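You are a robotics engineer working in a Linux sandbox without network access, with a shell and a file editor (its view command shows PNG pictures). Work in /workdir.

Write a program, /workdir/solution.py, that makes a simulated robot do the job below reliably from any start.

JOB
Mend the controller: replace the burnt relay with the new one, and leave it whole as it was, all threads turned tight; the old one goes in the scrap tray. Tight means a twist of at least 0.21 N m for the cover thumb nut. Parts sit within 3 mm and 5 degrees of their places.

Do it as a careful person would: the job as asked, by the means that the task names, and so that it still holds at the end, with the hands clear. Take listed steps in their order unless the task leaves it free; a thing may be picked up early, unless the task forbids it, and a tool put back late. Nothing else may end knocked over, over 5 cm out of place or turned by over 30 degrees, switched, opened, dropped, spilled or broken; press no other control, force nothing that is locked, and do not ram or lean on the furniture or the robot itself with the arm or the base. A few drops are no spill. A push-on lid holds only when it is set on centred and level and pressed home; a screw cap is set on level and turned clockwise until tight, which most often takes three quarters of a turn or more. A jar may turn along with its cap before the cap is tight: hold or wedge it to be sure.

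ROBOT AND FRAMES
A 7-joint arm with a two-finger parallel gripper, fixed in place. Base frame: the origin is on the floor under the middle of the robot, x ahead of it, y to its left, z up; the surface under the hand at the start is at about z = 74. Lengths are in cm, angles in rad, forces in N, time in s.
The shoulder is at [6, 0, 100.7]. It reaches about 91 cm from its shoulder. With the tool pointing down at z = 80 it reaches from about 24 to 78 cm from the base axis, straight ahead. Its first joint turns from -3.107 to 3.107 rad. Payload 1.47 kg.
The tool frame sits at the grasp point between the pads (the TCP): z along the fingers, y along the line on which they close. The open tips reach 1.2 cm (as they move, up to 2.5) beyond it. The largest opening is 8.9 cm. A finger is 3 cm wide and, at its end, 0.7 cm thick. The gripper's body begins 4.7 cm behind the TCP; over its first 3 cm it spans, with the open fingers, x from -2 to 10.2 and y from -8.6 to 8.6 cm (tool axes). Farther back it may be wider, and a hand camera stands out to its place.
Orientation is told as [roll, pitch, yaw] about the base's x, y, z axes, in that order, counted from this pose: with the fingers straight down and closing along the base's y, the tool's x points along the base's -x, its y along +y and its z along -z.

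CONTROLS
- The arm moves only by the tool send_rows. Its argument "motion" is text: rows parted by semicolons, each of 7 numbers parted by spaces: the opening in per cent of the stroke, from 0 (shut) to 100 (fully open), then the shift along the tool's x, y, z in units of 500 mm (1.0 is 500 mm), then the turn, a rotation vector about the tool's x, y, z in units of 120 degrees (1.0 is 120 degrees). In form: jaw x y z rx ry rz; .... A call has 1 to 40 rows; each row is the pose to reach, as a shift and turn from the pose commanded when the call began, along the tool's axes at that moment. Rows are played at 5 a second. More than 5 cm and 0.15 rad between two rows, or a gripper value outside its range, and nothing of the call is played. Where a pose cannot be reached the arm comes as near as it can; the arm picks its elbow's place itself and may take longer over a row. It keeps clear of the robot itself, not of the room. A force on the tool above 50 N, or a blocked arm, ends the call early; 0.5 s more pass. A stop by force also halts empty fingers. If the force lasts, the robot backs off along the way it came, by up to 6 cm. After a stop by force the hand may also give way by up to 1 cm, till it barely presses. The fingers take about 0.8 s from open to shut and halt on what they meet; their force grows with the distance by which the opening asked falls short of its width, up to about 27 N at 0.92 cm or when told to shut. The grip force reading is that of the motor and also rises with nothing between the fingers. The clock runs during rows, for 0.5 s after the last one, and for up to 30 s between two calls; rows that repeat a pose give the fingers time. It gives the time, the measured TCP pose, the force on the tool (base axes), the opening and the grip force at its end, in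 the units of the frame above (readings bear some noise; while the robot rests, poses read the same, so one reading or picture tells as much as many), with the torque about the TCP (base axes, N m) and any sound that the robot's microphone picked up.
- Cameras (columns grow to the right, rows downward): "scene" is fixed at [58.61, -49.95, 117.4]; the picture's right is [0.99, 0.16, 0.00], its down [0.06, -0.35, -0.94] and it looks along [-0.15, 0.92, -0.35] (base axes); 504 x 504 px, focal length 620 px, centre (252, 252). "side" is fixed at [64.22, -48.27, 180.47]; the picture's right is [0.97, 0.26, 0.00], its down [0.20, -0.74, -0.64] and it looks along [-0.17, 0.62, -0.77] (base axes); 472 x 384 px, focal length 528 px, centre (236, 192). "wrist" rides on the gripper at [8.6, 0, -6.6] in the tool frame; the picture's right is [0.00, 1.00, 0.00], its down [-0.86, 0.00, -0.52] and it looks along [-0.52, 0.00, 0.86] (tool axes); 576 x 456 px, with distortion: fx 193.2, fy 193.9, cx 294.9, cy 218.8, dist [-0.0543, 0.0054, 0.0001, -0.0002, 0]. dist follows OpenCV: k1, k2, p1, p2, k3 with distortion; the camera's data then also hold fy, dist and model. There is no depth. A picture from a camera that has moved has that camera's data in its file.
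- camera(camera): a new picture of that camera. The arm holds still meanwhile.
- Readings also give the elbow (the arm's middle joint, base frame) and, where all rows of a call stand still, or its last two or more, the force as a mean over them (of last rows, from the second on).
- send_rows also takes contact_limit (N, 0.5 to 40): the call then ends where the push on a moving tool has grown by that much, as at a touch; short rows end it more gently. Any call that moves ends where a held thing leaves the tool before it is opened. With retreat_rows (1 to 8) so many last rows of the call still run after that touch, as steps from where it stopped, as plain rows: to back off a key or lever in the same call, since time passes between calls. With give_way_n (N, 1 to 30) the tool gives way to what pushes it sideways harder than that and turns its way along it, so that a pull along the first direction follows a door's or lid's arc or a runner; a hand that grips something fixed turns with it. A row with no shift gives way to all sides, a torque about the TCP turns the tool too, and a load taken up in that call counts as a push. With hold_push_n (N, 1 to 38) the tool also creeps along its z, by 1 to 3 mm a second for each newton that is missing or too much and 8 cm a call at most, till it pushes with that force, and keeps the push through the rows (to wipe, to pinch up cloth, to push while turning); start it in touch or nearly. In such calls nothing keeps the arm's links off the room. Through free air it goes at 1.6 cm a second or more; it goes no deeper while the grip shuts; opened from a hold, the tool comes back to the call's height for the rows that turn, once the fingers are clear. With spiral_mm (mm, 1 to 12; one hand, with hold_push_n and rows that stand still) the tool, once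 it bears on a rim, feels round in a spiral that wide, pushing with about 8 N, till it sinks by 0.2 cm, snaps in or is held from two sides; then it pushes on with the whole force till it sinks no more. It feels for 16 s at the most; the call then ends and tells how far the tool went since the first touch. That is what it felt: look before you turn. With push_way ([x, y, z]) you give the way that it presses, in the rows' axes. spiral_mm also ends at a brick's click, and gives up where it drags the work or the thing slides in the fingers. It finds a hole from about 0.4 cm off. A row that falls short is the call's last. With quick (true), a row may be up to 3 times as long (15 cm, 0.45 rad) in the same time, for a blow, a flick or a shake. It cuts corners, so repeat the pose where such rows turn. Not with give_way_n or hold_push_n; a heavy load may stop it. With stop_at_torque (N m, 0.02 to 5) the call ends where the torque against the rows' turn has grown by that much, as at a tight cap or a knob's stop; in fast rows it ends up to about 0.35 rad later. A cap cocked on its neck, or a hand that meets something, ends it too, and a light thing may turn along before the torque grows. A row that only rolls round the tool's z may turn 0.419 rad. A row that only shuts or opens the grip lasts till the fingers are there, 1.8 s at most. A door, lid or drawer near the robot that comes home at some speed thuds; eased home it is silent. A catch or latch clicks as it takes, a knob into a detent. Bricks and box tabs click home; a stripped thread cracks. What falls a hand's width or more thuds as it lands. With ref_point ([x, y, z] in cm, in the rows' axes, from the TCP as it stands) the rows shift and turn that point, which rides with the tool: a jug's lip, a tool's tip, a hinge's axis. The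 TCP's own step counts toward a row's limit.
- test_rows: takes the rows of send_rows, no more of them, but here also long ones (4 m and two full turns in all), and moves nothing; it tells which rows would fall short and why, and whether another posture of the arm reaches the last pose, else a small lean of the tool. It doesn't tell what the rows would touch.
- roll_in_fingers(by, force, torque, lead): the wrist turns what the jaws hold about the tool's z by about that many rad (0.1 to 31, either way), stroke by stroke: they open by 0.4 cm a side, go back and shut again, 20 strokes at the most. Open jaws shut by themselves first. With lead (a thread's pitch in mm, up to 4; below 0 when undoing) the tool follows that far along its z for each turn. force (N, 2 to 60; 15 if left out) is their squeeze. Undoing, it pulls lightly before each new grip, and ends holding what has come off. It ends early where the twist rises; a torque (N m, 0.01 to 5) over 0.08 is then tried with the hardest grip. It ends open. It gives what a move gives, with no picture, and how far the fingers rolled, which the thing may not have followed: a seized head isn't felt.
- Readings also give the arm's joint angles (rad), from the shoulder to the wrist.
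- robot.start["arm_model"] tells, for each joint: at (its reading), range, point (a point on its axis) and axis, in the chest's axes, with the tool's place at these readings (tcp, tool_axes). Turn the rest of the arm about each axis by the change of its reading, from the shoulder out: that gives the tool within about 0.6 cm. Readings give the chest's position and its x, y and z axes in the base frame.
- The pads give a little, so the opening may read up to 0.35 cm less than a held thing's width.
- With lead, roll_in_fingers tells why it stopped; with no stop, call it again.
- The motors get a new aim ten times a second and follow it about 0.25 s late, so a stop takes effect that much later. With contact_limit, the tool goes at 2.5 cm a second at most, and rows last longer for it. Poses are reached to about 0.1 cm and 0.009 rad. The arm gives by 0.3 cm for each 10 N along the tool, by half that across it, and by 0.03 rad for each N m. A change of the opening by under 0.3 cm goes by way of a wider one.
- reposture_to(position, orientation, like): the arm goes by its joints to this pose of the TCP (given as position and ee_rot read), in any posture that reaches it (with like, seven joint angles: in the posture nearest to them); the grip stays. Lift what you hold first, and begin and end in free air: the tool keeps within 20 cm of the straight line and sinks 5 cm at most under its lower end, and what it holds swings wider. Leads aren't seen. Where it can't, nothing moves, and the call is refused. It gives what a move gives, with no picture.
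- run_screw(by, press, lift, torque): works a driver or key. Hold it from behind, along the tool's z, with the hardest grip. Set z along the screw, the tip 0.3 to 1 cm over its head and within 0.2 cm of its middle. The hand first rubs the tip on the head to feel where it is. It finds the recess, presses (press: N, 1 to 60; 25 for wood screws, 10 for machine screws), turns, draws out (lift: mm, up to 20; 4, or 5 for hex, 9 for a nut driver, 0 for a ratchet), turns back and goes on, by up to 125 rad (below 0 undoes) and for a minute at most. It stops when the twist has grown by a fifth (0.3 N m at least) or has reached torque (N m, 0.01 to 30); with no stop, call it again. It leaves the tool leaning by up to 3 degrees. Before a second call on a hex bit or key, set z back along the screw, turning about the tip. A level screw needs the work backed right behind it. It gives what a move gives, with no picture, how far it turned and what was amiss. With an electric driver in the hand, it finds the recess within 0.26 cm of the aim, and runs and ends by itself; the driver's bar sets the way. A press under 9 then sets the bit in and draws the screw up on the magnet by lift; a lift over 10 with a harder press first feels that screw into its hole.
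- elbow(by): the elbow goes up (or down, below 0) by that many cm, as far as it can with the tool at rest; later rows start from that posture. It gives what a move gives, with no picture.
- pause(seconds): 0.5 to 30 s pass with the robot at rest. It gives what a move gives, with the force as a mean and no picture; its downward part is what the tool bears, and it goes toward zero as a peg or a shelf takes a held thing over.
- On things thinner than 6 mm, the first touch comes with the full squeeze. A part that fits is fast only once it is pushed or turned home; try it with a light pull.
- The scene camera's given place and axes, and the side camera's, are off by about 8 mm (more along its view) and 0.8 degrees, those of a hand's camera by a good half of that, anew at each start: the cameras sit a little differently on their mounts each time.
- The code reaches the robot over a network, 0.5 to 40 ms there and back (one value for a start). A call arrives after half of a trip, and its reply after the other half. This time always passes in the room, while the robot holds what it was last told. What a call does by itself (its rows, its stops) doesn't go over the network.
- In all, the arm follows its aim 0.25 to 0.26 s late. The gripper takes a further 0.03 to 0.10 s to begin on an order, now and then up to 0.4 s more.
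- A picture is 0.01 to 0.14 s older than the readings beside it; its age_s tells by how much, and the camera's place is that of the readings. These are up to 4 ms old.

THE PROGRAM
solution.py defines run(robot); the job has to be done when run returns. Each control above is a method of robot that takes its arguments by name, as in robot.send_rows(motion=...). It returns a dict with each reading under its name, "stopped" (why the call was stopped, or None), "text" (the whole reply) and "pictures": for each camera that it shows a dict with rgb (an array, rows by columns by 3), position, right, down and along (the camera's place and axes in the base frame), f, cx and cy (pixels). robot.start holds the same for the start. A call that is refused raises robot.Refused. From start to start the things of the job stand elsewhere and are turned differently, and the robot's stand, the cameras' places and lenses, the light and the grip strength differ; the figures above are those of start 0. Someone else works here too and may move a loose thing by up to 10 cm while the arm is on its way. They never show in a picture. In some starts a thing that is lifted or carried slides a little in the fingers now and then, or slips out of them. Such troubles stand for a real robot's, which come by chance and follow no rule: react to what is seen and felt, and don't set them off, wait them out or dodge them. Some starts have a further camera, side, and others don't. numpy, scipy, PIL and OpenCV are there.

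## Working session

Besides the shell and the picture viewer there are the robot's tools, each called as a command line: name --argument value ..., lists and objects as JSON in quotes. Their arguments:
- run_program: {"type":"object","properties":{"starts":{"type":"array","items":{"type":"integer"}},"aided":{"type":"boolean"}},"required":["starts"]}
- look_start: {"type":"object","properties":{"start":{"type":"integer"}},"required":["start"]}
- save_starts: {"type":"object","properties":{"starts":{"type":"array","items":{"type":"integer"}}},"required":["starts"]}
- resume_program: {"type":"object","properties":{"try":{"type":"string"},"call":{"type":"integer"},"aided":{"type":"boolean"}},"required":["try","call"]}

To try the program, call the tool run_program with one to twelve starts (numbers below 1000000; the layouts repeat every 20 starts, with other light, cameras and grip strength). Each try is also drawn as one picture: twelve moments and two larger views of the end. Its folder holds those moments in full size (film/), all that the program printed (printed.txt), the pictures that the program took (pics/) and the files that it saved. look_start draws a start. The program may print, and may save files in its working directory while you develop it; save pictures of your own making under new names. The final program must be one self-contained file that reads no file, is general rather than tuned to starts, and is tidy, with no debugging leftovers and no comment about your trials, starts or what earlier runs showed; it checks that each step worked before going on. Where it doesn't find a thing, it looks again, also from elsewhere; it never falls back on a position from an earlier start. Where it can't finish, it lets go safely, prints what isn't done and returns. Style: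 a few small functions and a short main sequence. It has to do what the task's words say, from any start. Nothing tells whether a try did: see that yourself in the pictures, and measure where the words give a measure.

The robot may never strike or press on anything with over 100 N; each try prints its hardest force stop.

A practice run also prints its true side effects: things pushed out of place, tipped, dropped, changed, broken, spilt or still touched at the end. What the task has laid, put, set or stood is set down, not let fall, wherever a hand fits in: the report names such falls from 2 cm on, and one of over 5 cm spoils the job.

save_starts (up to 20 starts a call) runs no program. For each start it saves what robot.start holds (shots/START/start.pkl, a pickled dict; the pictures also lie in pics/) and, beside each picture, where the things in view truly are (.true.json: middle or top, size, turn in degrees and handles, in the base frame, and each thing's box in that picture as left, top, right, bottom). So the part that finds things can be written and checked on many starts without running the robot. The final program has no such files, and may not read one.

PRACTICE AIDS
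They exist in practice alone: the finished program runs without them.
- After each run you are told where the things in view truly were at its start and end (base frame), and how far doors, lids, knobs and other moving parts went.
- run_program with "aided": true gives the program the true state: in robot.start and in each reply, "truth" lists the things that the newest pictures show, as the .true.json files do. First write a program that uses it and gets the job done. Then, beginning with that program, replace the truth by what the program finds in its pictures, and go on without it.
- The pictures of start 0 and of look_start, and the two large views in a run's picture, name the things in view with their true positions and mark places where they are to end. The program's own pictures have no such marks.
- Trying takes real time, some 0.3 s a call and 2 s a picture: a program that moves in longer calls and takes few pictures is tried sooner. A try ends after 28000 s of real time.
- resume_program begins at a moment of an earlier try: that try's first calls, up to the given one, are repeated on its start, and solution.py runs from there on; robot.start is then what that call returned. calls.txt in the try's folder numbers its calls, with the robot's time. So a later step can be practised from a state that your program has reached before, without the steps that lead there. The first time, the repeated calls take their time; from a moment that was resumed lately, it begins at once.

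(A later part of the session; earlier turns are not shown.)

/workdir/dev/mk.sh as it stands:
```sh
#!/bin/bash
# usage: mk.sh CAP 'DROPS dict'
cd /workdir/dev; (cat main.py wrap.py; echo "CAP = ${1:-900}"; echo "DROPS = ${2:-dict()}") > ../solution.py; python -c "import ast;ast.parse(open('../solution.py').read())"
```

```bash
cd /workdir/dev; sed -n 800,1200p main.py; cat wrap.py
```

```text
            place = self.at(*shift[:2] + PARKING[part])
            room = min(gaps(block, moved(inv(T) @ place, patch)).min() for T, block in self.others(part))
            if room > 1 and gaps(patch, moved(inv(place), self.clutter)).min() > .5:
                return place
        raise Retry(f'there is no room for the {part.name}')

    def lay_aside(self):
        """Sets the held part down on the table."""
        part, place = self.part, self.free_place(self.part)
        if part in LONG:
            return self.put([place @ pose(z=.8, rx=np.pi) if self.held[2, 2] > 0 else place])
        self.put(resting(part, DOWN @ self.held, place))
        if part.look(self.where[part]) is DIM_NUT:
            self.tip_over(part)

    def tip_over(self, nut):
        """Pushes a nut that stands on its edge over, with the shut fingers at its top."""
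        T = self.where[nut]
        over = pose(*moved(T, [0, 0, .7])[:2], self.case[2, 3] + 2.3 + TIP, rz=np.arctan2(-T[0, 2], T[1, 2])) @ DOWN
        start = self.choose([(over @ pose(rz=turn) @ pose(y=-2.5), 0, 0) for turn in (0, np.pi)], nut)[0]
        self.arm.fingers(0)
        self.travel(start)
        if not self.arm.move(start, .6, contact_limit=4):
            self.arm.move(start @ pose(y=2.6), .3, contact_limit=6)
        self.where[nut] = pose(*moved(start, [0, 4.6, 0])[:2], self.case[2, 3])
        self.travel(self.arm.tool)


# ---------------------------------------------------------------- the steps of the job

def find_controller(bench):
    """Finds the controller with the fixed cameras, else with the hand's, and calibrates that one on it."""
    arm, cameras = bench.arm, bench.robot.start['pictures']
    arm.rise(max(0, TABLE + 31 - arm.tool[2, 3]))

    def views():
        yield from (View(bench.robot.camera(camera=name)['pictures'][name]) for name in cameras if name != 'wrist')
        for azimuth in (.8, .2, -.4, 1.4, -1):
            arm.move(pose(rz=azimuth) @ pose(48, 0, TABLE + 33, rz=np.pi) @ DOWN)
            yield bench.look()

    def in_reach(T):
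        return 25 < norm(T[:2, 3]) < 85 and abs(T[2, 3] - TABLE) < 4

    for view in views():
        rough = detect(ROUGHLY, [view], [TABLE], in_reach, LOOSE)[0]
        if rough is not None:
            arm.move(pose(*rough[:2, 3], TABLE, rz=heading(rough)) @ pose(0, -8, 31, rz=-QUARTER) @ DOWN)
            near = detect(ROUGHLY, [bench.look()], [TABLE], in_reach, LOOSE)[0]
            if near is not None:
                return calibrate(bench, pose(*near[:2, 3], TABLE, rz=heading(near)))
    raise Retry('the controller is not to be seen')


def calibrate(bench, case):
    bench.case, pictures, mount = case, [], np.eye(4)
    for x, y, z, facing, lean in ((-8, -7, 20, -1, 0), (8, -7, 20, -1, 0), (5, 0, 17, 0, -.25), (4, -4, 24, 0, .2), (2, 0, 16, -2, .45)):
        bench.travel(bench.at(x, y, z, rz=facing * QUARTER) @ DOWN @ pose(ry=lean))
        pictures.append(bench.picture())
    for part, reach in ((replace(CONTROLLER, patches=CONTROLLER.patches[:2]), 2), (CONTROLLER, .2)):
        views = [View(picture, bench.arm.width, mount) for picture in pictures]
        case, score, correction = fit(part, case, views, np.array([1, 1, 1, 0, 0, .05]), reach, lens_slack=np.repeat([.5, .01], 3))
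        mount = mount @ correction
    if score < CONTROLLER.good:
        raise Retry('the pictures of the controller disagree')
    colours, seen = views[3].colours(box(np.arange(-22, 22, .5), np.arange(-16, -11, .5), [0]), case)
    bench.case, bench.calibration = case, (mount, np.median(colours[seen], 0))
    bench.where = {COVER: bench.at(z=RIM), BAR: bench.at(z=BAR_Z)}
    bench.where.update({nut: bench.at(side * STUD_X, 0, LID) for side, nut in NUTS.items()})
    bench.fitted = set(bench.where)


def survey(bench):
    """Maps the bare table, and notes where the new relay and the scrap tray are."""
    views = [bench.look_from(x, y, 24) for x, y in LOOKOUTS[:3]]
    grid = np.mgrid[-55:56, -28:14, 0:1].transpose(1, 2, 3, 0)[:, :, 0]
    bare = np.zeros(grid.shape[:2], np.uint8)
    for view in views:
        colours, seen = view.colours(grid.reshape(-1, 3), bench.case)
        grey = (np.ptp(colours, axis=1) < .3 * colours.max(1) + 8) & (colours.max(1) < 1.6 * np.median(colours[seen]))
        bare |= (grey & seen).reshape(bare.shape)
    bench.clutter = moved(bench.case, grid[cv2.morphologyEx(bare, cv2.MORPH_CLOSE, np.ones((2, 2))) == 0])
    for part, view in itertools.product((TRAY, RELAY, HOLDER), views[::-1]):
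        T = None if part in bench.where else bench.spot(part, [view])
        if T is not None:
            bench.where[part] = T


def unscrew(bench, nut):
    """Turns a nut, stroke by stroke, till it comes off its stud."""
    arm = bench.arm
    bench.grasp(nut)
    arm.regrip(STROKE)
    arm.roll(STROKE - .2, PITCH, rate=.1)
    for stroke in range(16):
        arm.roll(-STROKE, PITCH)
        if stroke >= 5 and arm.comes_off():
            return bench.lift(nut)
        arm.regrip(STROKE)
    raise Retry(f'the {nut.name} does not come off')


def take_off(bench, part):
    """Takes a part off the controller and lays it on the table."""
    if part in bench.fitted and not part.turns:
        unscrew(bench, part)
    else:
        bench.take(part)
    bench.lay_aside()
    bench.confirm(part, bench.where[part])
    if moved(inv(bench.case) @ bench.where[part], part.corners)[:, 2].max() > np.ptp(part.corners[:, 2]) + 1:
        raise Retry(f'the {part.name} does not lie on the table')


def scrap(bench):
    """Pulls the relay that is not blue, and sets it down in the scrap tray."""
    if bench.slot is None:
        view = bench.measure_case()[0]
        tops = [view.colours(box([x - .8, x, x + .8], [-1, 0, 1], [RELAY_Z + 5]), bench.case)[0].mean(0) for x in SLOT_XS]
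        bench.slot = SLOT_XS[np.argmin([(top[2] - top[0]) / top.sum() for top in tops])]
        bench.where[BURNT] = bench.at(bench.slot, 0, RELAY_Z)
        bench.fitted.add(BURNT)
    tray = bench.find(TRAY)
    bench.take(BURNT)
    for _ in range(4):
        targets = resting(BURNT, DOWN @ bench.held, tray @ pose(z=.4))
        bench.carry(targets)
        seen, score = refine(TRAY, tray, [bench.look()], FLAT, 1.5)
        if score > .7 * TRAY.good and TRAY.apart(seen, tray) < 1.5:
            break
        tray = bench.find(TRAY)
    bench.put(targets)
    bench.confirm(BURNT, bench.where[BURNT])
    if gaps(TUB * [.85, .85, 1.3], moved(inv(bench.find(TRAY)) @ bench.where[BURNT], [BODY.mean(0)]))[0] > 0:
        raise Retry('the burnt relay is not in the tray')


def stand_up(bench):
    """Gives a relay that is not on its pins a quarter turn towards that, where a leaning hand has room."""
    place, lies_flat = bench.free_place(RELAY), abs(bench.where[RELAY][2, :3]).max() > .95
    bench.take(RELAY)
    if not lies_flat:
        return bench.lay_aside()
    poses = resting(RELAY, DOWN @ bench.held, place)
    options = [(*grip, T) for T in poses for grip in bench.grips(RELAY, T, LEAN)]
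    bench.put([bench.choose(options, RELAY)[3]])
    bench.take(RELAY, LEAN)
    bench.put(resting(RELAY, DOWN @ pose(ry=LEAN - QUARTER) @ bench.held, place))


def plug_in(bench):
    """Plugs the new relay into the empty socket and presses it home with the fingertips."""
    arm = bench.arm
    bench.measure_case()
    for _ in range(4):
        T = bench.find(RELAY)
        if T[2, 2] > .95 and T[2, 3] < bench.case[2, 3] + 1:
            break
        stand_up(bench)
        bench.unwind()
    bench.take(RELAY)
    bench.seat([bench.at(bench.slot, 0, RELAY_Z, rz=turn) for turn in (0, np.pi)], 20)
    arm.fingers(0)
    home = pose(*bench.at(bench.slot, 0, RELAY_Z + 5 + TIP)[:3, 3], rz=heading(arm.tool)) @ DOWN
    arm.move(pose(z=2) @ home)
    arm.rise(-3, .2, contact_limit=14)
    height = arm.tool[2, 3] - home[2, 3]
    arm.rise(5)
    if abs(height) > .4:
        raise Retry('the new relay is not home')
    bench.fitted.add(RELAY)


def put_back(bench, part, height):
    """Puts the bar or the cover back over the studs."""
    bench.measure_case()
    bench.take(part)
    bench.seat([bench.at(z=height)], 8)
    if not bench.confirm(part, bench.where[part]):
        raise Retry(f'the {part.name} does not sit in its place')
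    bench.fitted.add(part)


def start_nut(bench, side):
    """Sets a nut on its stud and turns it till the thread holds it."""
    arm, nut = bench.arm, NUTS[side]
    bench.measure_case()
    stud, score = refine(STUD, bench.at(side * STUD_X, 0, STUD_TOP), [bench.look_from(side * STUD_X, 0, 14)], FLAT, .3)
    if score < STUD.good:
        stud = bench.at(side * STUD_X, 0, STUD_TOP)
    bench.take(nut)
    for _ in range(3):
        if abs(bench.held[2, 2]) < .99 or norm(bench.held[:2, 3]) > .3:
            bench.lay_aside()
            bench.take(nut)
    held = bench.held
    for tries in range(4):
        bench.carry(resting(nut, DOWN @ held, stud))
        if abs(held[2, 2]) < .99 or nut.apart(held, bench.held) > .25:
            raise Retry(f'the {nut.name} does not sit well in the fingers')
        arm.roll(-STROKE)
        bench.lower(pose(*stud[:3, 3], rz=heading(arm.tool)) @ DOWN @ pose(*-bench.held[:3, 3]) @ bench.held)
        if tries:
            arm.play(np.zeros((3, 6)), hold_push_n=4, spiral_mm=3)
        arm.rise(-.1)
        arm.roll(STROKE, PITCH, stop_at_torque=.12)
        if not arm.comes_off():
            bench.where[nut], bench.part = pose(*stud[:2, 3], (arm.tool @ bench.held)[2, 3]), None
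            return bench.fitted.add(nut)
    raise Retry(f'the {nut.name} does not take the thread')


def screw_on(bench, side):
    """Screws a nut down onto the cover and turns it tight."""
    arm, nut = bench.arm, NUTS[side]
    if nut in bench.fitted:
        bench.grasp(nut)
    else:
        start_nut(bench, side)
    for _ in range(14):
        arm.regrip(-STROKE)
        if arm.roll(STROKE, PITCH, stop_at_torque=.12):
            break
    arm.note(bench.robot.roll_in_fingers(by=6, lead=1, torque=.3))
    tight, seated = 'twist' in arm.text, bench.at(side * STUD_X, 0, LID)
    bench.let_go()
    bench.fitted.discard(nut)
    if bench.confirm(nut, seated):
        bench.fitted.add(nut)
    if not tight or nut not in bench.fitted:
        raise Retry(f'the {nut.name} is not tight on the cover')


def recover(bench):
    """Sets down whatever is still held, on the spot if it will not go to its parking place, and brings the hand up."""
    arm = bench.arm
    for set_down in (bench.lay_aside, bench.lay_aside, lambda: arm.rise(-25, .5, contact_limit=4)):
        if arm.holding:
            tried(bench, set_down)
    bench.let_go()
    arm.rise(max(0, bench.case[2, 3] + 21 - arm.tool[2, 3]))


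def tried(bench, action):
    """Runs an action, and tells whether it went without trouble."""
    try:
        action()
        return True
    except (Retry, bench.robot.Refused) as trouble:
        print(f'Trouble: {trouble}')
        return False


def attempt(bench, step, *args):
    """Runs a step till it works, six times at the most."""
    bench.bumps = []
    for _ in range(6):
        tried(bench, bench.unwind)
        if tried(bench, lambda: step(bench, *args)):
            return True
        tried(bench, lambda: recover(bench))
    return False


STEPS = [('find the controller', find_controller),
         ('look over the table', survey),
         ('take off the right nut', take_off, NUTS[1]),
         ('take off the left nut', take_off, NUTS[-1]),
         ('take off the cover', take_off, COVER),
         ('take out the keeper bar', take_off, BAR),
         ('put the burnt relay in the scrap tray', scrap),
         ('plug in the new relay', plug_in),
         ('put the keeper bar back', put_back, BAR, BAR_Z),
         ('put the cover back', put_back, COVER, RIM),
         ('screw on the right nut', screw_on, 1),
         ('screw on the left nut', screw_on, -1)]


def run(robot):
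    bench = Bench(robot)
    for k, (_, *step) in enumerate(STEPS):
        if not attempt(bench, *step):
            print('Not done:', '; '.join(name for name, *_ in STEPS[k:]))
            return
    bench.arm.rise(10)
    print('The controller is mended.')


# ================================================================ DEV WRAPPER
import pickle, time, traceback, sys
np.set_printoptions(precision=2, suppress=True, linewidth=200)
_print = print
def print(*a, **k):
    if str(a[0]).startswith('Trouble'):
        say('!!', *a); S.setdefault('troubles', []).append(a[0][9:])
    else: _print(*a, **k)
TRACE = open('trace.txt', 'w'); LOG = []; S = dict(truth={}, t=0, bench=None)
NAMES = {'cover': 'controller cover', 'keeper bar': 'keeper bar', 'new relay': 'relay', 'burnt relay': 'burnt relay', 'scrap tray': 'scrap tray',
         'wooden holder': 'holder', 'right thumb nut': 'cover thumb nut', 'left thumb nut': 'cover thumb nut'}
HALF = {'holder': 1.1, 'controller cover': 1.35, 'keeper bar': .4, 'relay': 2.5, 'burnt relay': 2.5, 'scrap tray': .4, 'cover thumb nut': .7}
SKIP = ('mean force','t','position','ee_rot','ft_force','moment','gripper_width','finger_force','joint angles','elbow','chest position','chest axes',"joints allow a turn about the tool's z of")
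def say(*a): print(f"{S['t']:7.1f}", *a, file=TRACE, flush=True)
def loc(T): return numbers(inv(S['bench'].case) @ T) if S['bench'] else numbers(T)
def versus(part, T):
    name = NAMES.get(part.name); ts = [t for t in S['truth'] if t['name'] == name]
    if T is None or not ts: return 'none' if T is None else 'no truth'
    c = moved(T, [0, 0, HALF[name]]) - [0, 0, S['bench'].case[2, 3] - 74]
    t = min(ts, key=lambda t: norm(c - t.get('centre', t.get('top'))))
    e = S['bench'].case[:3, :3].T @ (c - t.get('centre', t.get('top')))
    return f"ERR {e} yaw {(np.degrees(np.arctan2(T[1, 0], T[0, 0])) - t['yaw'] + 90) % 180 - 90:.1f} tilt {np.degrees(np.arccos(np.clip(T[2, 2], -1, 1))):.0f}/{t.get('tilt')}"
def inject(r, kw):
    b = S['bench']
    if S.get('drop') is None or not b.arm.holding: return
    rows = kw['motion'].split('; '); p = np.array([[0, 0, 0]] + [[float(x) * 50 for x in row.split()[1:4]] for row in rows])
    gone = norm(np.diff(p, axis=0), axis=1).cumsum()
    if gone[-1] <= S['drop']:
        S['drop'] -= gone[-1]; return
    k = int(np.argmax(gone > S['drop'])); S['drop'] = None; w = (b.arm.holding + 1.2) / .089
    say('!! INJECTED DROP', b.part.name, loc(b.arm.tool @ pose(*p[k + 1]))[:3])
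    r.send_rows(**dict(kw, motion='; '.join(rows[:k] + [f'{w} ' + row.split(' ', 1)[1] for row in rows[k:]])))
    r.send_rows(motion=f'{w} 0 0 -.04 0 0 0; {w} 0 0 -.08 0 0 0')
    return r.send_rows(motion='0 0 0 0 0 0 0; 0 0 0 0 0 0 0')
def redrop(bench, part):
    arm, rng = bench.arm, S['rng']
    if part is BURNT and bench.slot is None:
        bench.slot = 0; bench.where[BURNT] = bench.at(0, 0, RELAY_Z); bench.fitted.add(BURNT)
    bench.take(part)
    say('!! TAKEN', part.name)
    home = {COVER: bench.at(z=RIM), BAR: bench.at(z=BAR_Z), NUTS[1]: bench.at(STUD_X, 0, LID), NUTS[-1]: bench.at(-STUD_X, 0, LID)}.get(part, bench.at(z=RELAY_Z + 2.5 * (bench.held[2, 2] > -.9)))
    away = bench.where[TRAY] if part is BURNT else bench.free_place(part)
    def hover(place):
        if part in LONG and abs(bench.held[2, 2]) > .9: ts = [place @ pose(z=.8, rx=np.pi) if bench.held[2, 2] > 0 else place]
        else: ts = resting(part, DOWN @ bench.held, place)
        return bench.choose([(T @ inv(bench.held), arm.width, 0) for T in ts], part)[0]
    ends = [home, away] if rng.random() < .65 else [away, home]
    goal = hover(ends[0]); bench.travel(goal); arm.move(pose(z=2.8) @ goal, .6, contact_limit=4)
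    S['drop'] = rng.uniform(0, 24) + (ends[0] is away) * (15 if part in LONG else 8)
    try:
        for k in range(1, 9): bench.travel(hover(ends[k % 2]))
    except Retry as e:
        S['drop'] = None
        if 'slipped' not in str(e): raise
        recover(bench)
class Spy:
    def __init__(s, r): s.r, s.start, s.Refused = r, r.start, r.Refused
    def __getattr__(s, name):
        def call(**kw):
            if time.time() - S['t0'] > CAP: raise SystemExit('cap')
            d = inject(s.r, kw) if name == 'send_rows' else None
            d = d or getattr(s.r, name)(**kw)
            if 'truth' in d: S['truth'] = d['truth']
            who = [f.name for f in traceback.extract_stack()[:-1] if f.name not in ('call', 'wrapped', 'run', '<module>', 'attempt', 'play', '<genexpr>', 'picture', 'tried', '<lambda>')]
            who = who[who.index('_job') + 1:] if '_job' in who else who
            if name == 'camera':
                c = dict(d['pictures'][kw['camera']]); b = S['bench']
                c['png'] = cv2.imencode('.png', np.ascontiguousarray(c.pop('rgb')))[1]
                LOG.append(dict(c, tag='>'.join(who), cam=kw['camera'], p=b.arm.tool[:3, 3], R=b.arm.tool[:3, :3], w=b.arm.width, truth=S['truth'], t=S['t'],
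                                case=b.case, calibration=b.calibration, held=b.held, part=b.part and b.part.name, slot=b.slot, where={p.name: T for p, T in b.where.items()}))
                say('   PIC', len(LOG) - 1, '>'.join(who))
            elif name == 'test_rows':
                if 'every row is in reach' not in d['text']: say('   test_rows', d['text'][:150].replace('\n', ' '))
            else:
                S['t'] = d['t']; T = pose(*d['position'], *Rotation.from_euler('xyz', d['ee_rot']).as_rotvec())
                say('  ', '>'.join(who[1:]), name if name != 'send_rows' else '', {k: v for k, v in kw.items() if k != 'motion'} or '', loc(T), 'F', d['ft_force'], 'Mz', d['moment'][2], 'w', d['gripper_width'], 'q', np.array(d['joint angles'])[[2, 4, 5, 6]],
                    [l[:90] for l in d['text'].split('\n') if l.split(':')[0] not in SKIP] or '')
            return d
        return call
def hook(cls, name, after):
    f = getattr(cls, name)
    def wrapped(self, *a, **k):
        t0 = time.process_time()
        try: r = f(self, *a, **k)
        except Retry as e:
            say('!!', name, e); raise
        say('*', name, after(self, r, *a), f'cpu {time.process_time() - t0:.1f}')
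        return r
    setattr(cls, name, wrapped)
def case_err(b):
    ts = [t for t in S['truth'] if t['name'] == 'kiln controller']
    return ts and f"ERR {b.case[:3, 3] - ts[0]['centre'] + [0, 0, 4.2]} yaw {np.degrees(heading(b.case)) - ts[0]['yaw']:.2f}"
hook(Bench, 'spot', lambda b, r, part, *a: f"{part.name} {None if r is None else loc(r)} {versus(part, r)}")
hook(Bench, 'find', lambda b, r, part: f"{part.name} {loc(r)} {versus(part, r)}")
hook(Bench, 'measure_case', lambda b, r: case_err(b))
hook(Bench, 'has_slid', lambda b, r: f"{r} {np.array(b.scores)} {b.part.name} held {numbers(inv(DOWN) @ b.held)} {versus(b.part, b.arm.tool @ b.held)}")
hook(Bench, 'confirm', lambda b, r, part, T: f"{r} {part.name} {loc(b.where[part])} {versus(part, b.where[part])}")
hook(Bench, 'free_place', lambda b, r, part: f"{part.name} {loc(r)}")
hook(Bench, 'lower', lambda b, r, *a: round(r, 2))
hook(Bench, 'grasp', lambda b, r, part, *a: f"{part.name} held {numbers(inv(DOWN) @ b.held)}")
_init = Bench.__init__
def init(self, robot): _init(self, robot); S['bench'] = self
Bench.__init__ = init
_attempt, _run = attempt, run
def attempt(bench, step, *args):
    say('=====', step.__name__, [getattr(a, 'name', a) for a in args], case_err(bench))
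    def _job(): return _attempt(bench, step, *args)
    ok = _job()
    say('=====', 'OK' if ok else 'FAILED')
    if not ok: print('FAILED', step.__name__, [getattr(a, 'name', a) for a in args], round(S['t']))
    return ok
def run(robot):
    t0 = S['t0'] = time.time(); S['rng'] = np.random.default_rng(int(abs(sum(robot.start['position'])) * 1000 + robot.start['pictures']['wrist']['rgb'].sum()))
    for part, at in ((RELAY, 7), (BURNT, 6), (BAR, 6), (COVER, 5), (NUTS[1], 3)):
        if DROPS.get(part.name):
            STEPS[at:at] = [('drop', redrop, part)] * DROPS[part.name] + [('again', take_off, part)] * (part not in (RELAY, BURNT))
    try: _run(Spy(robot))
    except SystemExit: print('CAP')
    finally:
        b = S['bench']; pickle.dump(LOG, open('log.pkl', 'wb')); np.save('clutter.npy', moved(inv(b.case), b.clutter) if b.clutter is not None else [])
        print('sim', S['t'], 'wall', round(time.time() - t0), 'pics', len(LOG), {k[:40]: S['troubles'].count(k) for k in dict.fromkeys(S.get('troubles', []))})
```

```bash
cd /workdir/dev; ./mk.sh 2400; tail -3 ../solution.py
```

```text
        print('sim', S['t'], 'wall', round(time.time() - t0), 'pics', len(LOG), {k[:40]: S['troubles'].count(k) for k in dict.fromkeys(S.get('troubles', []))})
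CAP = 2400
DROPS = dict()
```

run_program --starts '[0,1,2,3,4,5,6,7,16,17,18,19]' --aided true

```text
start 0: the program ran to its end; ended at 846 s after 489 calls; force stops 0; side effects: none; picture: runs/017_start0/film.png
truly, at the start (base frame, cm): controller cover middle [44.3, 38.9, 82.7], turned -45.0 degrees; relay middle [68.5, 7.8, 76.5], turned 57.0 degrees; cover thumb nut middle [36.6, 46.5, 82.4], turned -45.0 degrees; cover thumb nut middle [51.9, 31.3, 82.4], turned -45.0 degrees; scrap tray top [66.2, 25.5, 74.4], turned -45.0 degrees; kiln controller middle [44.3, 38.9, 78.2], turned -45.0 degrees
truly, at the end (base frame, cm): keeper bar middle [43.7, 34.6, 75.1], turned -30.0 degrees; controller cover middle [23.1, 60.1, 75.3], turned -45.0 degrees; relay middle [40.8, 40.4, 77.8], turned -30.0 degrees; relay middle [46.2, 37.3, 78.6], turned -30.0 degrees; relay middle [51.6, 34.2, 77.8], turned -30.0 degrees; cover thumb nut middle [26.8, 36.8, 74.7], turned -45.0 degrees; cover thumb nut middle [32.4, 31.2, 74.7], turned 29.0 degrees; burnt relay middle [66.2, 25.5, 76.9], turned 0.0 degrees; scrap tray top [66.2, 25.5, 74.4], turned -45.0 degrees; kiln controller middle [46.2, 37.3, 78.2], turned -30.0 degrees; spares holder middle [54.9, 16.3, 75.1], turned -45.0 degrees; scrap tray middle [66.2, 25.5, 75.5], turned -45.0 degrees; leaflet middle [56.8, 59.6, 87.3], turned -41.0 degrees
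FAILED put_back ['keeper bar', 6.3] 846
Not done: put the keeper bar back; put the cover back; screw on the right nut; screw on the left nut
sim 846.5 wall 1502 pics 97 {'the keeper bar does not go into its seat': 1, 'it slipped out of the fingers': 2, 'something is in the way of the keeper ba': 3}

start 1: the program ran to its end; ended at 916 s after 557 calls; force stops 0; side effects: none; picture: runs/017_start1/film.png
truly, at the start (base frame, cm): controller cover middle [40.7, 35.4, 82.7], turned -45.0 degrees; relay middle [60.5, 4.7, 76.5], turned -7.0 degrees; cover thumb nut middle [33.1, 43.0, 82.4], turned -45.0 degrees; cover thumb nut middle [48.4, 27.7, 82.4], turned -45.0 degrees; scrap tray top [62.6, 21.9, 74.4], turned -45.0 degrees; kiln controller middle [40.7, 35.4, 78.2], turned -45.0 degrees
truly, at the end (base frame, cm): keeper bar middle [8.6, 48.6, 74.4], turned -45.0 degrees; controller cover middle [19.6, 56.8, 75.3], turned -45.0 degrees; relay middle [36.3, 39.7, 77.8], turned -45.0 degrees; relay middle [31.2, 29.2, 76.5], turned -49.0 degrees; relay middle [45.1, 31.0, 77.8], turned -45.0 degrees; cover thumb nut middle [23.1, 33.3, 74.7], turned -37.0 degrees; cover thumb nut middle [25.9, 28.8, 74.7], turned 87.0 degrees; burnt relay middle [62.6, 21.8, 76.9], turned 0.0 degrees; scrap tray top [62.7, 21.9, 74.4], turned -45.0 degrees; kiln controller middle [40.7, 35.4, 78.2], turned -45.0 degrees; spares holder middle [51.3, 12.7, 75.1], turned -45.0 degrees; leaflet middle [62.7, 47.9, 87.3], turned -41.0 degrees; scrap tray middle [62.7, 21.9, 75.5], turned -45.0 degrees
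FAILED plug_in [] 916
Not done: plug in the new relay; put the keeper bar back; put the cover back; screw on the right nut; screw on the left nut
sim 916.2 wall 1452 pics 108 {'it slipped out of the fingers': 4, 'something is in the way of the new relay': 1, 'the new relay has moved': 1}

start 2: the program ran to its end; ended at 834 s after 487 calls; force stops 0; side effects: none; picture: runs/017_start2/film.png
truly, at the start (base frame, cm): controller cover middle [37.2, 38.9, 82.7], turned -45.0 degrees; relay middle [36.6, 18.9, 76.5], turned 129.0 degrees; cover thumb nut middle [29.6, 46.5, 82.4], turned -45.0 degrees; cover thumb nut middle [44.8, 31.3, 82.4], turned -45.0 degrees; scrap tray top [59.1, 25.5, 74.4], turned -45.0 degrees; kiln controller middle [37.2, 38.9, 78.2], turned -45.0 degrees; spares holder middle [47.8, 16.3, 75.1], turned -45.0 degrees
truly, at the end (base frame, cm): controller cover middle [37.1, 38.9, 82.7], turned -45.0 degrees; relay middle [37.1, 38.9, 77.8], turned 135.0 degrees; cover thumb nut middle [29.5, 46.5, 82.4], turned -152.0 degrees; cover thumb nut middle [44.8, 31.2, 82.4], turned 32.0 degrees; burnt relay middle [59.1, 25.5, 76.9], turned 0.0 degrees; scrap tray top [59.1, 25.5, 74.4], turned -45.0 degrees; kiln controller middle [37.2, 38.8, 78.2], turned -45.0 degrees; leaflet middle [45.7, 65.8, 87.3], turned -41.0 degrees; spares holder middle [47.8, 16.3, 75.1], turned -45.0 degrees; scrap tray middle [59.1, 25.5, 75.5], turned -45.0 degrees
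The controller is mended.
sim 833.7 wall 1480 pics 79 {}

start 3: the program ran to its end; ended at 1031 s after 718 calls; force stops 0; side effects: none; picture: runs/017_start3/film.png
truly, at the start (base frame, cm): controller cover middle [37.2, 38.9, 82.7], turned -45.0 degrees; relay middle [46.8, 8.6, 76.5], turned 54.0 degrees; cover thumb nut middle [29.6, 46.5, 82.4], turned -45.0 degrees; cover thumb nut middle [44.8, 31.3, 82.4], turned -45.0 degrees; scrap tray top [59.1, 25.5, 74.4], turned -45.0 degrees; kiln controller middle [37.2, 38.9, 78.2], turned -45.0 degrees; spares holder middle [47.8, 16.3, 75.1], turned -45.0 degrees; leaflet middle [48.9, 59.1, 87.3], turned -53.0 degrees; scrap tray middle [59.1, 25.5, 75.5], turned -45.0 degrees
truly, at the end (base frame, cm): controller cover middle [37.2, 39.0, 82.7], turned -45.0 degrees; relay middle [37.2, 38.9, 77.8], turned 135.0 degrees; cover thumb nut middle [29.6, 46.5, 82.4], turned -52.0 degrees; cover thumb nut middle [44.8, 31.3, 82.4], turned -160.0 degrees; burnt relay middle [59.2, 25.4, 76.9], turned 0.0 degrees; scrap tray top [59.1, 25.5, 74.4], turned -45.0 degrees; kiln controller middle [37.2, 38.9, 78.2], turned -45.0 degrees; leaflet middle [48.9, 59.1, 87.3], turned -53.0 degrees; spares holder middle [47.8, 16.3, 75.1], turned -45.0 degrees; scrap tray middle [59.1, 25.5, 75.5], turned -45.0 degrees
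The controller is mended.
sim 1031.4 wall 1893 pics 138 {'it slipped out of the fingers': 2, 'the right thumb nut is out of reach': 1}

start 4: the program ran to its end; ended at 930 s after 559 calls; force stops 0; side effects: none; picture: runs/017_start4/film.png
truly, at the start (base frame, cm): controller cover middle [40.7, 42.4, 82.7], turned -45.0 degrees; relay middle [41.7, 19.7, 76.5], turned 162.0 degrees; cover thumb nut middle [33.1, 50.1, 82.4], turned -45.0 degrees; cover thumb nut middle [48.4, 34.8, 82.4], turned -45.0 degrees; scrap tray top [62.6, 29.0, 74.4], turned -45.0 degrees; spares holder middle [51.3, 19.8, 75.1], turned -45.0 degrees
truly, at the end (base frame, cm): controller cover middle [40.7, 42.2, 82.7], turned -45.0 degrees; relay middle [40.8, 42.2, 77.8], turned 135.0 degrees; cover thumb nut middle [33.1, 49.9, 82.4], turned 162.0 degrees; cover thumb nut middle [48.4, 34.7, 82.4], turned -54.0 degrees; burnt relay middle [62.6, 29.1, 76.9], turned 0.0 degrees; scrap tray top [62.7, 29.0, 74.4], turned -45.0 degrees; kiln controller middle [40.7, 42.3, 78.2], turned -45.0 degrees; leaflet middle [66.2, 58.1, 87.3], turned -47.0 degrees; spares holder middle [51.3, 19.8, 75.1], turned -45.0 degrees; scrap tray middle [62.7, 29.0, 75.5], turned -45.0 degrees
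The controller is mended.
sim 930.4 wall 1582 pics 87 {'the right thumb nut does not sit well in': 1}

start 5: the program ran to its end; ended at 839 s after 513 calls; force stops 0; side effects: none; picture: runs/017_start5/film.png
truly, at the start (base frame, cm): controller cover middle [37.2, 38.9, 82.7], turned -45.0 degrees; relay middle [56.3, 8.5, 76.5], turned -8.0 degrees; cover thumb nut middle [29.6, 46.5, 82.4], turned -45.0 degrees; cover thumb nut middle [44.8, 31.3, 82.4], turned -45.0 degrees; scrap tray top [59.1, 25.5, 74.4], turned -45.0 degrees; kiln controller middle [37.2, 38.9, 78.2], turned -45.0 degrees; spares holder middle [47.8, 16.3, 75.1], turned -45.0 degrees; scrap tray middle [59.1, 25.5, 75.5], turned -45.0 degrees; leaflet middle [60.0, 48.3, 87.3], turned -46.0 degrees
truly, at the end (base frame, cm): controller cover middle [37.1, 38.9, 82.7], turned -45.0 degrees; relay middle [37.2, 38.8, 77.8], turned -45.0 degrees; cover thumb nut middle [29.5, 46.5, 82.4], turned -29.0 degrees; cover thumb nut middle [44.8, 31.2, 82.4], turned -26.0 degrees; burnt relay middle [59.1, 25.5, 76.9], turned 0.0 degrees; scrap tray top [59.1, 25.5, 74.4], turned -45.0 degrees; kiln controller middle [37.1, 38.8, 78.2], turned -45.0 degrees; leaflet middle [60.0, 48.3, 87.3], turned -46.0 degrees; spares holder middle [47.8, 16.3, 75.1], turned -45.0 degrees; scrap tray middle [59.1, 25.5, 75.5], turned -45.0 degrees
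The controller is mended.
sim 839.2 wall 1548 pics 90 {'it slipped out of the fingers': 1}

start 6: the program ran to its end; ended at 843 s after 497 calls; force stops 0; side effects: none; picture: runs/017_start6/film.png
truly, at the start (base frame, cm): controller cover middle [44.3, 46.0, 82.7], turned -45.0 degrees; relay middle [64.2, 21.2, 76.5], turned -70.0 degrees; cover thumb nut middle [36.6, 53.6, 82.4], turned -45.0 degrees; cover thumb nut middle [51.9, 38.3, 82.4], turned -45.0 degrees; scrap tray top [66.2, 32.5, 74.4], turned -45.0 degrees; spares holder middle [54.9, 23.3, 75.1], turned -45.0 degrees; kiln controller middle [44.3, 46.0, 78.2], turned -45.0 degrees; scrap tray middle [66.2, 32.5, 75.5], turned -45.0 degrees
truly, at the end (base frame, cm): controller cover middle [44.2, 45.9, 82.7], turned -45.0 degrees; relay middle [44.3, 46.0, 77.9], turned -45.0 degrees; cover thumb nut middle [36.6, 53.6, 82.4], turned 169.0 degrees; cover thumb nut middle [51.9, 38.3, 82.4], turned -146.0 degrees; burnt relay middle [66.2, 32.5, 76.9], turned 0.0 degrees; scrap tray top [66.2, 32.5, 74.4], turned -45.0 degrees; kiln controller middle [44.3, 45.9, 78.2], turned -45.0 degrees; leaflet middle [56.3, 68.5, 87.3], turned -57.0 degrees; spares holder middle [54.9, 23.3, 75.1], turned -45.0 degrees; scrap tray middle [66.2, 32.5, 75.5], turned -45.0 degrees
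The controller is mended.
sim 843.4 wall 1556 pics 79 {}

start 7: the program ran to its end; ended at 787 s after 469 calls; force stops 0; side effects: none; picture: runs/017_start7/film.png
truly, at the start (base frame, cm): controller cover middle [40.7, 35.4, 82.7], turned -45.0 degrees; relay middle [36.2, 20.2, 76.5], turned 132.0 degrees; cover thumb nut middle [33.1, 43.0, 82.4], turned -45.0 degrees; cover thumb nut middle [48.4, 27.7, 82.4], turned -45.0 degrees; scrap tray top [62.6, 21.9, 74.4], turned -45.0 degrees; kiln controller middle [40.7, 35.4, 78.2], turned -45.0 degrees; leaflet middle [48.3, 61.3, 87.3], turned -40.0 degrees
truly, at the end (base frame, cm): controller cover middle [40.7, 35.4, 82.7], turned -45.0 degrees; relay middle [40.7, 35.4, 77.8], turned 135.0 degrees; cover thumb nut middle [33.0, 43.0, 82.4], turned -33.0 degrees; cover thumb nut middle [48.3, 27.7, 82.4], turned -36.0 degrees; burnt relay middle [62.6, 21.9, 76.9], turned -90.0 degrees; scrap tray top [62.7, 21.9, 74.4], turned -45.0 degrees; kiln controller middle [40.7, 35.3, 78.2], turned -45.0 degrees; leaflet middle [48.3, 61.3, 87.3], turned -40.0 degrees; spares holder middle [51.3, 12.7, 75.1], turned -45.0 degrees; scrap tray middle [62.7, 21.9, 75.5], turned -45.0 degrees
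The controller is mended.
sim 787.3 wall 1383 pics 77 {}

start 16: the program ran to its end; ended at 1564 s after 743 calls; force stops 0; side effects: none; picture: runs/017_start16/film.png
truly, at the start (base frame, cm): controller cover middle [37.2, 31.8, 82.7], turned -45.0 degrees; relay middle [66.7, 10.2, 76.5], turned 111.0 degrees; cover thumb nut middle [29.6, 39.5, 82.4], turned -45.0 degrees; cover thumb nut middle [44.8, 24.2, 82.4], turned -45.0 degrees; scrap tray top [59.1, 18.4, 74.4], turned -45.0 degrees; spares holder middle [47.8, 9.2, 75.1], turned -45.0 degrees; scrap tray middle [59.1, 18.4, 75.5], turned -45.0 degrees; kiln controller middle [37.2, 31.8, 78.2], turned -45.0 degrees
truly, at the end (base frame, cm): keeper bar middle [4.9, 44.7, 74.4], turned -45.0 degrees; controller cover middle [15.9, 52.9, 75.3], turned -45.0 degrees; relay middle [32.8, 36.2, 77.8], turned -45.0 degrees; relay middle [36.8, 31.9, 78.5], turned 113.0 degrees; relay middle [41.6, 27.4, 77.8], turned -45.0 degrees; cover thumb nut middle [19.8, 29.6, 74.7], turned 26.0 degrees; cover thumb nut middle [25.1, 24.0, 74.7], turned 63.0 degrees; burnt relay middle [59.0, 18.3, 76.9], turned -90.0 degrees; scrap tray top [59.1, 18.4, 74.4], turned -45.0 degrees; kiln controller middle [37.2, 31.8, 78.2], turned -45.0 degrees; leaflet middle [59.5, 42.4, 87.3], turned -44.0 degrees; spares holder middle [47.8, 9.2, 75.1], turned -45.0 degrees; scrap tray middle [59.1, 18.4, 75.5], turned -45.0 degrees
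CAP
sim 1563.6 wall 2401 pics 263 {'it slipped out of the fingers': 1, 'the new relay is not to be seen': 3, 'something is in the way of the new relay': 1}

start 17: the program ran to its end; ended at 854 s after 500 calls; force stops 0; side effects: none; picture: runs/017_start17/film.png
truly, at the start (base frame, cm): controller cover middle [33.7, 35.4, 82.7], turned -45.0 degrees; relay middle [41.6, 7.0, 76.5], turned 48.0 degrees; cover thumb nut middle [26.0, 43.0, 82.4], turned -45.0 degrees; cover thumb nut middle [41.3, 27.7, 82.4], turned -45.0 degrees; scrap tray top [55.6, 21.9, 74.4], turned -45.0 degrees; kiln controller middle [33.7, 35.4, 78.2], turned -45.0 degrees; leaflet middle [60.2, 44.8, 87.3], turned -36.0 degrees; scrap tray middle [55.6, 21.9, 75.5], turned -45.0 degrees; spares holder middle [44.3, 12.7, 75.1], turned -45.0 degrees
truly, at the end (base frame, cm): controller cover middle [33.6, 35.4, 82.7], turned -45.0 degrees; relay middle [33.6, 35.4, 77.8], turned 135.0 degrees; cover thumb nut middle [26.0, 43.0, 82.4], turned 33.0 degrees; cover thumb nut middle [41.3, 27.7, 82.4], turned 72.0 degrees; burnt relay middle [55.4, 21.8, 76.9], turned -90.0 degrees; scrap tray top [55.6, 21.9, 74.4], turned -45.0 degrees; kiln controller middle [33.7, 35.3, 78.2], turned -45.0 degrees; leaflet middle [60.2, 44.8, 87.3], turned -36.0 degrees; spares holder middle [44.3, 12.7, 75.1], turned -45.0 degrees; scrap tray middle [55.6, 21.9, 75.5], turned -45.0 degrees
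The controller is mended.
sim 853.8 wall 1558 pics 81 {}

start 18: the program ran to its end; ended at 948 s after 542 calls; force stops 0; side effects: none; picture: runs/017_start18/film.png
truly, at the start (base frame, cm): controller cover middle [47.8, 35.4, 82.7], turned -45.0 degrees; relay middle [53.8, 17.4, 75.7], turned -172.0 degrees; cover thumb nut middle [40.2, 43.0, 82.4], turned -45.0 degrees; cover thumb nut middle [55.4, 27.7, 82.4], turned -45.0 degrees; scrap tray top [66.1, 24.4, 74.4], turned 42.0 degrees; kiln controller middle [47.8, 35.4, 78.2], turned -45.0 degrees; leaflet middle [65.5, 56.4, 87.3], turned -39.0 degrees; scrap tray middle [66.1, 24.4, 75.5], turned 42.0 degrees
truly, at the end (base frame, cm): controller cover middle [47.8, 35.3, 82.7], turned -45.0 degrees; relay middle [47.8, 35.3, 77.8], turned 135.0 degrees; cover thumb nut middle [40.2, 43.0, 82.4], turned -42.0 degrees; cover thumb nut middle [55.5, 27.7, 82.4], turned -116.0 degrees; burnt relay middle [66.2, 24.3, 76.9], turned -48.0 degrees; scrap tray top [66.1, 24.4, 74.4], turned 42.0 degrees; kiln controller middle [47.8, 35.3, 78.2], turned -45.0 degrees; leaflet middle [65.5, 56.4, 87.3], turned -39.0 degrees; scrap tray middle [66.1, 24.4, 75.5], turned 42.0 degrees; spares holder middle [56.1, 8.9, 75.1], turned -51.0 degrees
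The controller is mended.
sim 948.1 wall 1590 pics 88 {}

start 19: the program ran to its end; ended at 558 s after 319 calls; force stops 0; side effects: none; picture: runs/017_start19/film.png
truly, at the start (base frame, cm): controller cover middle [47.8, 35.4, 82.7], turned -45.0 degrees; relay middle [67.4, 11.4, 76.5], turned -112.0 degrees; cover thumb nut middle [40.2, 43.0, 82.4], turned -45.0 degrees; cover thumb nut middle [55.4, 27.7, 82.4], turned -45.0 degrees; scrap tray top [69.7, 21.9, 74.4], turned -45.0 degrees; spares holder middle [58.4, 12.7, 75.1], turned -45.0 degrees; scrap tray middle [69.7, 21.9, 75.5], turned -45.0 degrees; kiln controller middle [47.8, 35.4, 78.2], turned -45.0 degrees
truly, at the end (base frame, cm): keeper bar middle [41.3, 37.4, 79.3], turned -50.0 degrees; controller cover middle [26.6, 56.7, 75.3], turned -45.0 degrees; relay middle [43.4, 39.7, 77.8], turned -45.0 degrees; relay middle [67.4, 11.4, 76.5], turned -112.0 degrees; relay middle [52.2, 31.0, 77.8], turned -45.0 degrees; cover thumb nut middle [30.1, 33.2, 74.7], turned -165.0 degrees; cover thumb nut middle [35.9, 27.6, 74.7], turned -17.0 degrees; burnt relay middle [47.8, 35.3, 77.8], turned -45.0 degrees; scrap tray top [69.7, 21.9, 74.4], turned -45.0 degrees; kiln controller middle [47.8, 35.3, 78.2], turned -45.0 degrees; leaflet middle [60.9, 56.9, 87.3], turned -32.0 degrees; spares holder middle [58.4, 12.7, 75.1], turned -45.0 degrees; scrap tray middle [69.7, 21.9, 75.5], turned -45.0 degrees
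FAILED take_off ['keeper bar'] 558
Not done: take out the keeper bar; put the burnt relay in the scrap tray; plug in the new relay; put the keeper bar back; put the cover back; screw on the right nut; screw on the left nut
sim 557.7 wall 1012 pics 50 {'it slipped out of the fingers': 1, 'the fingers missed the keeper bar': 5}
```

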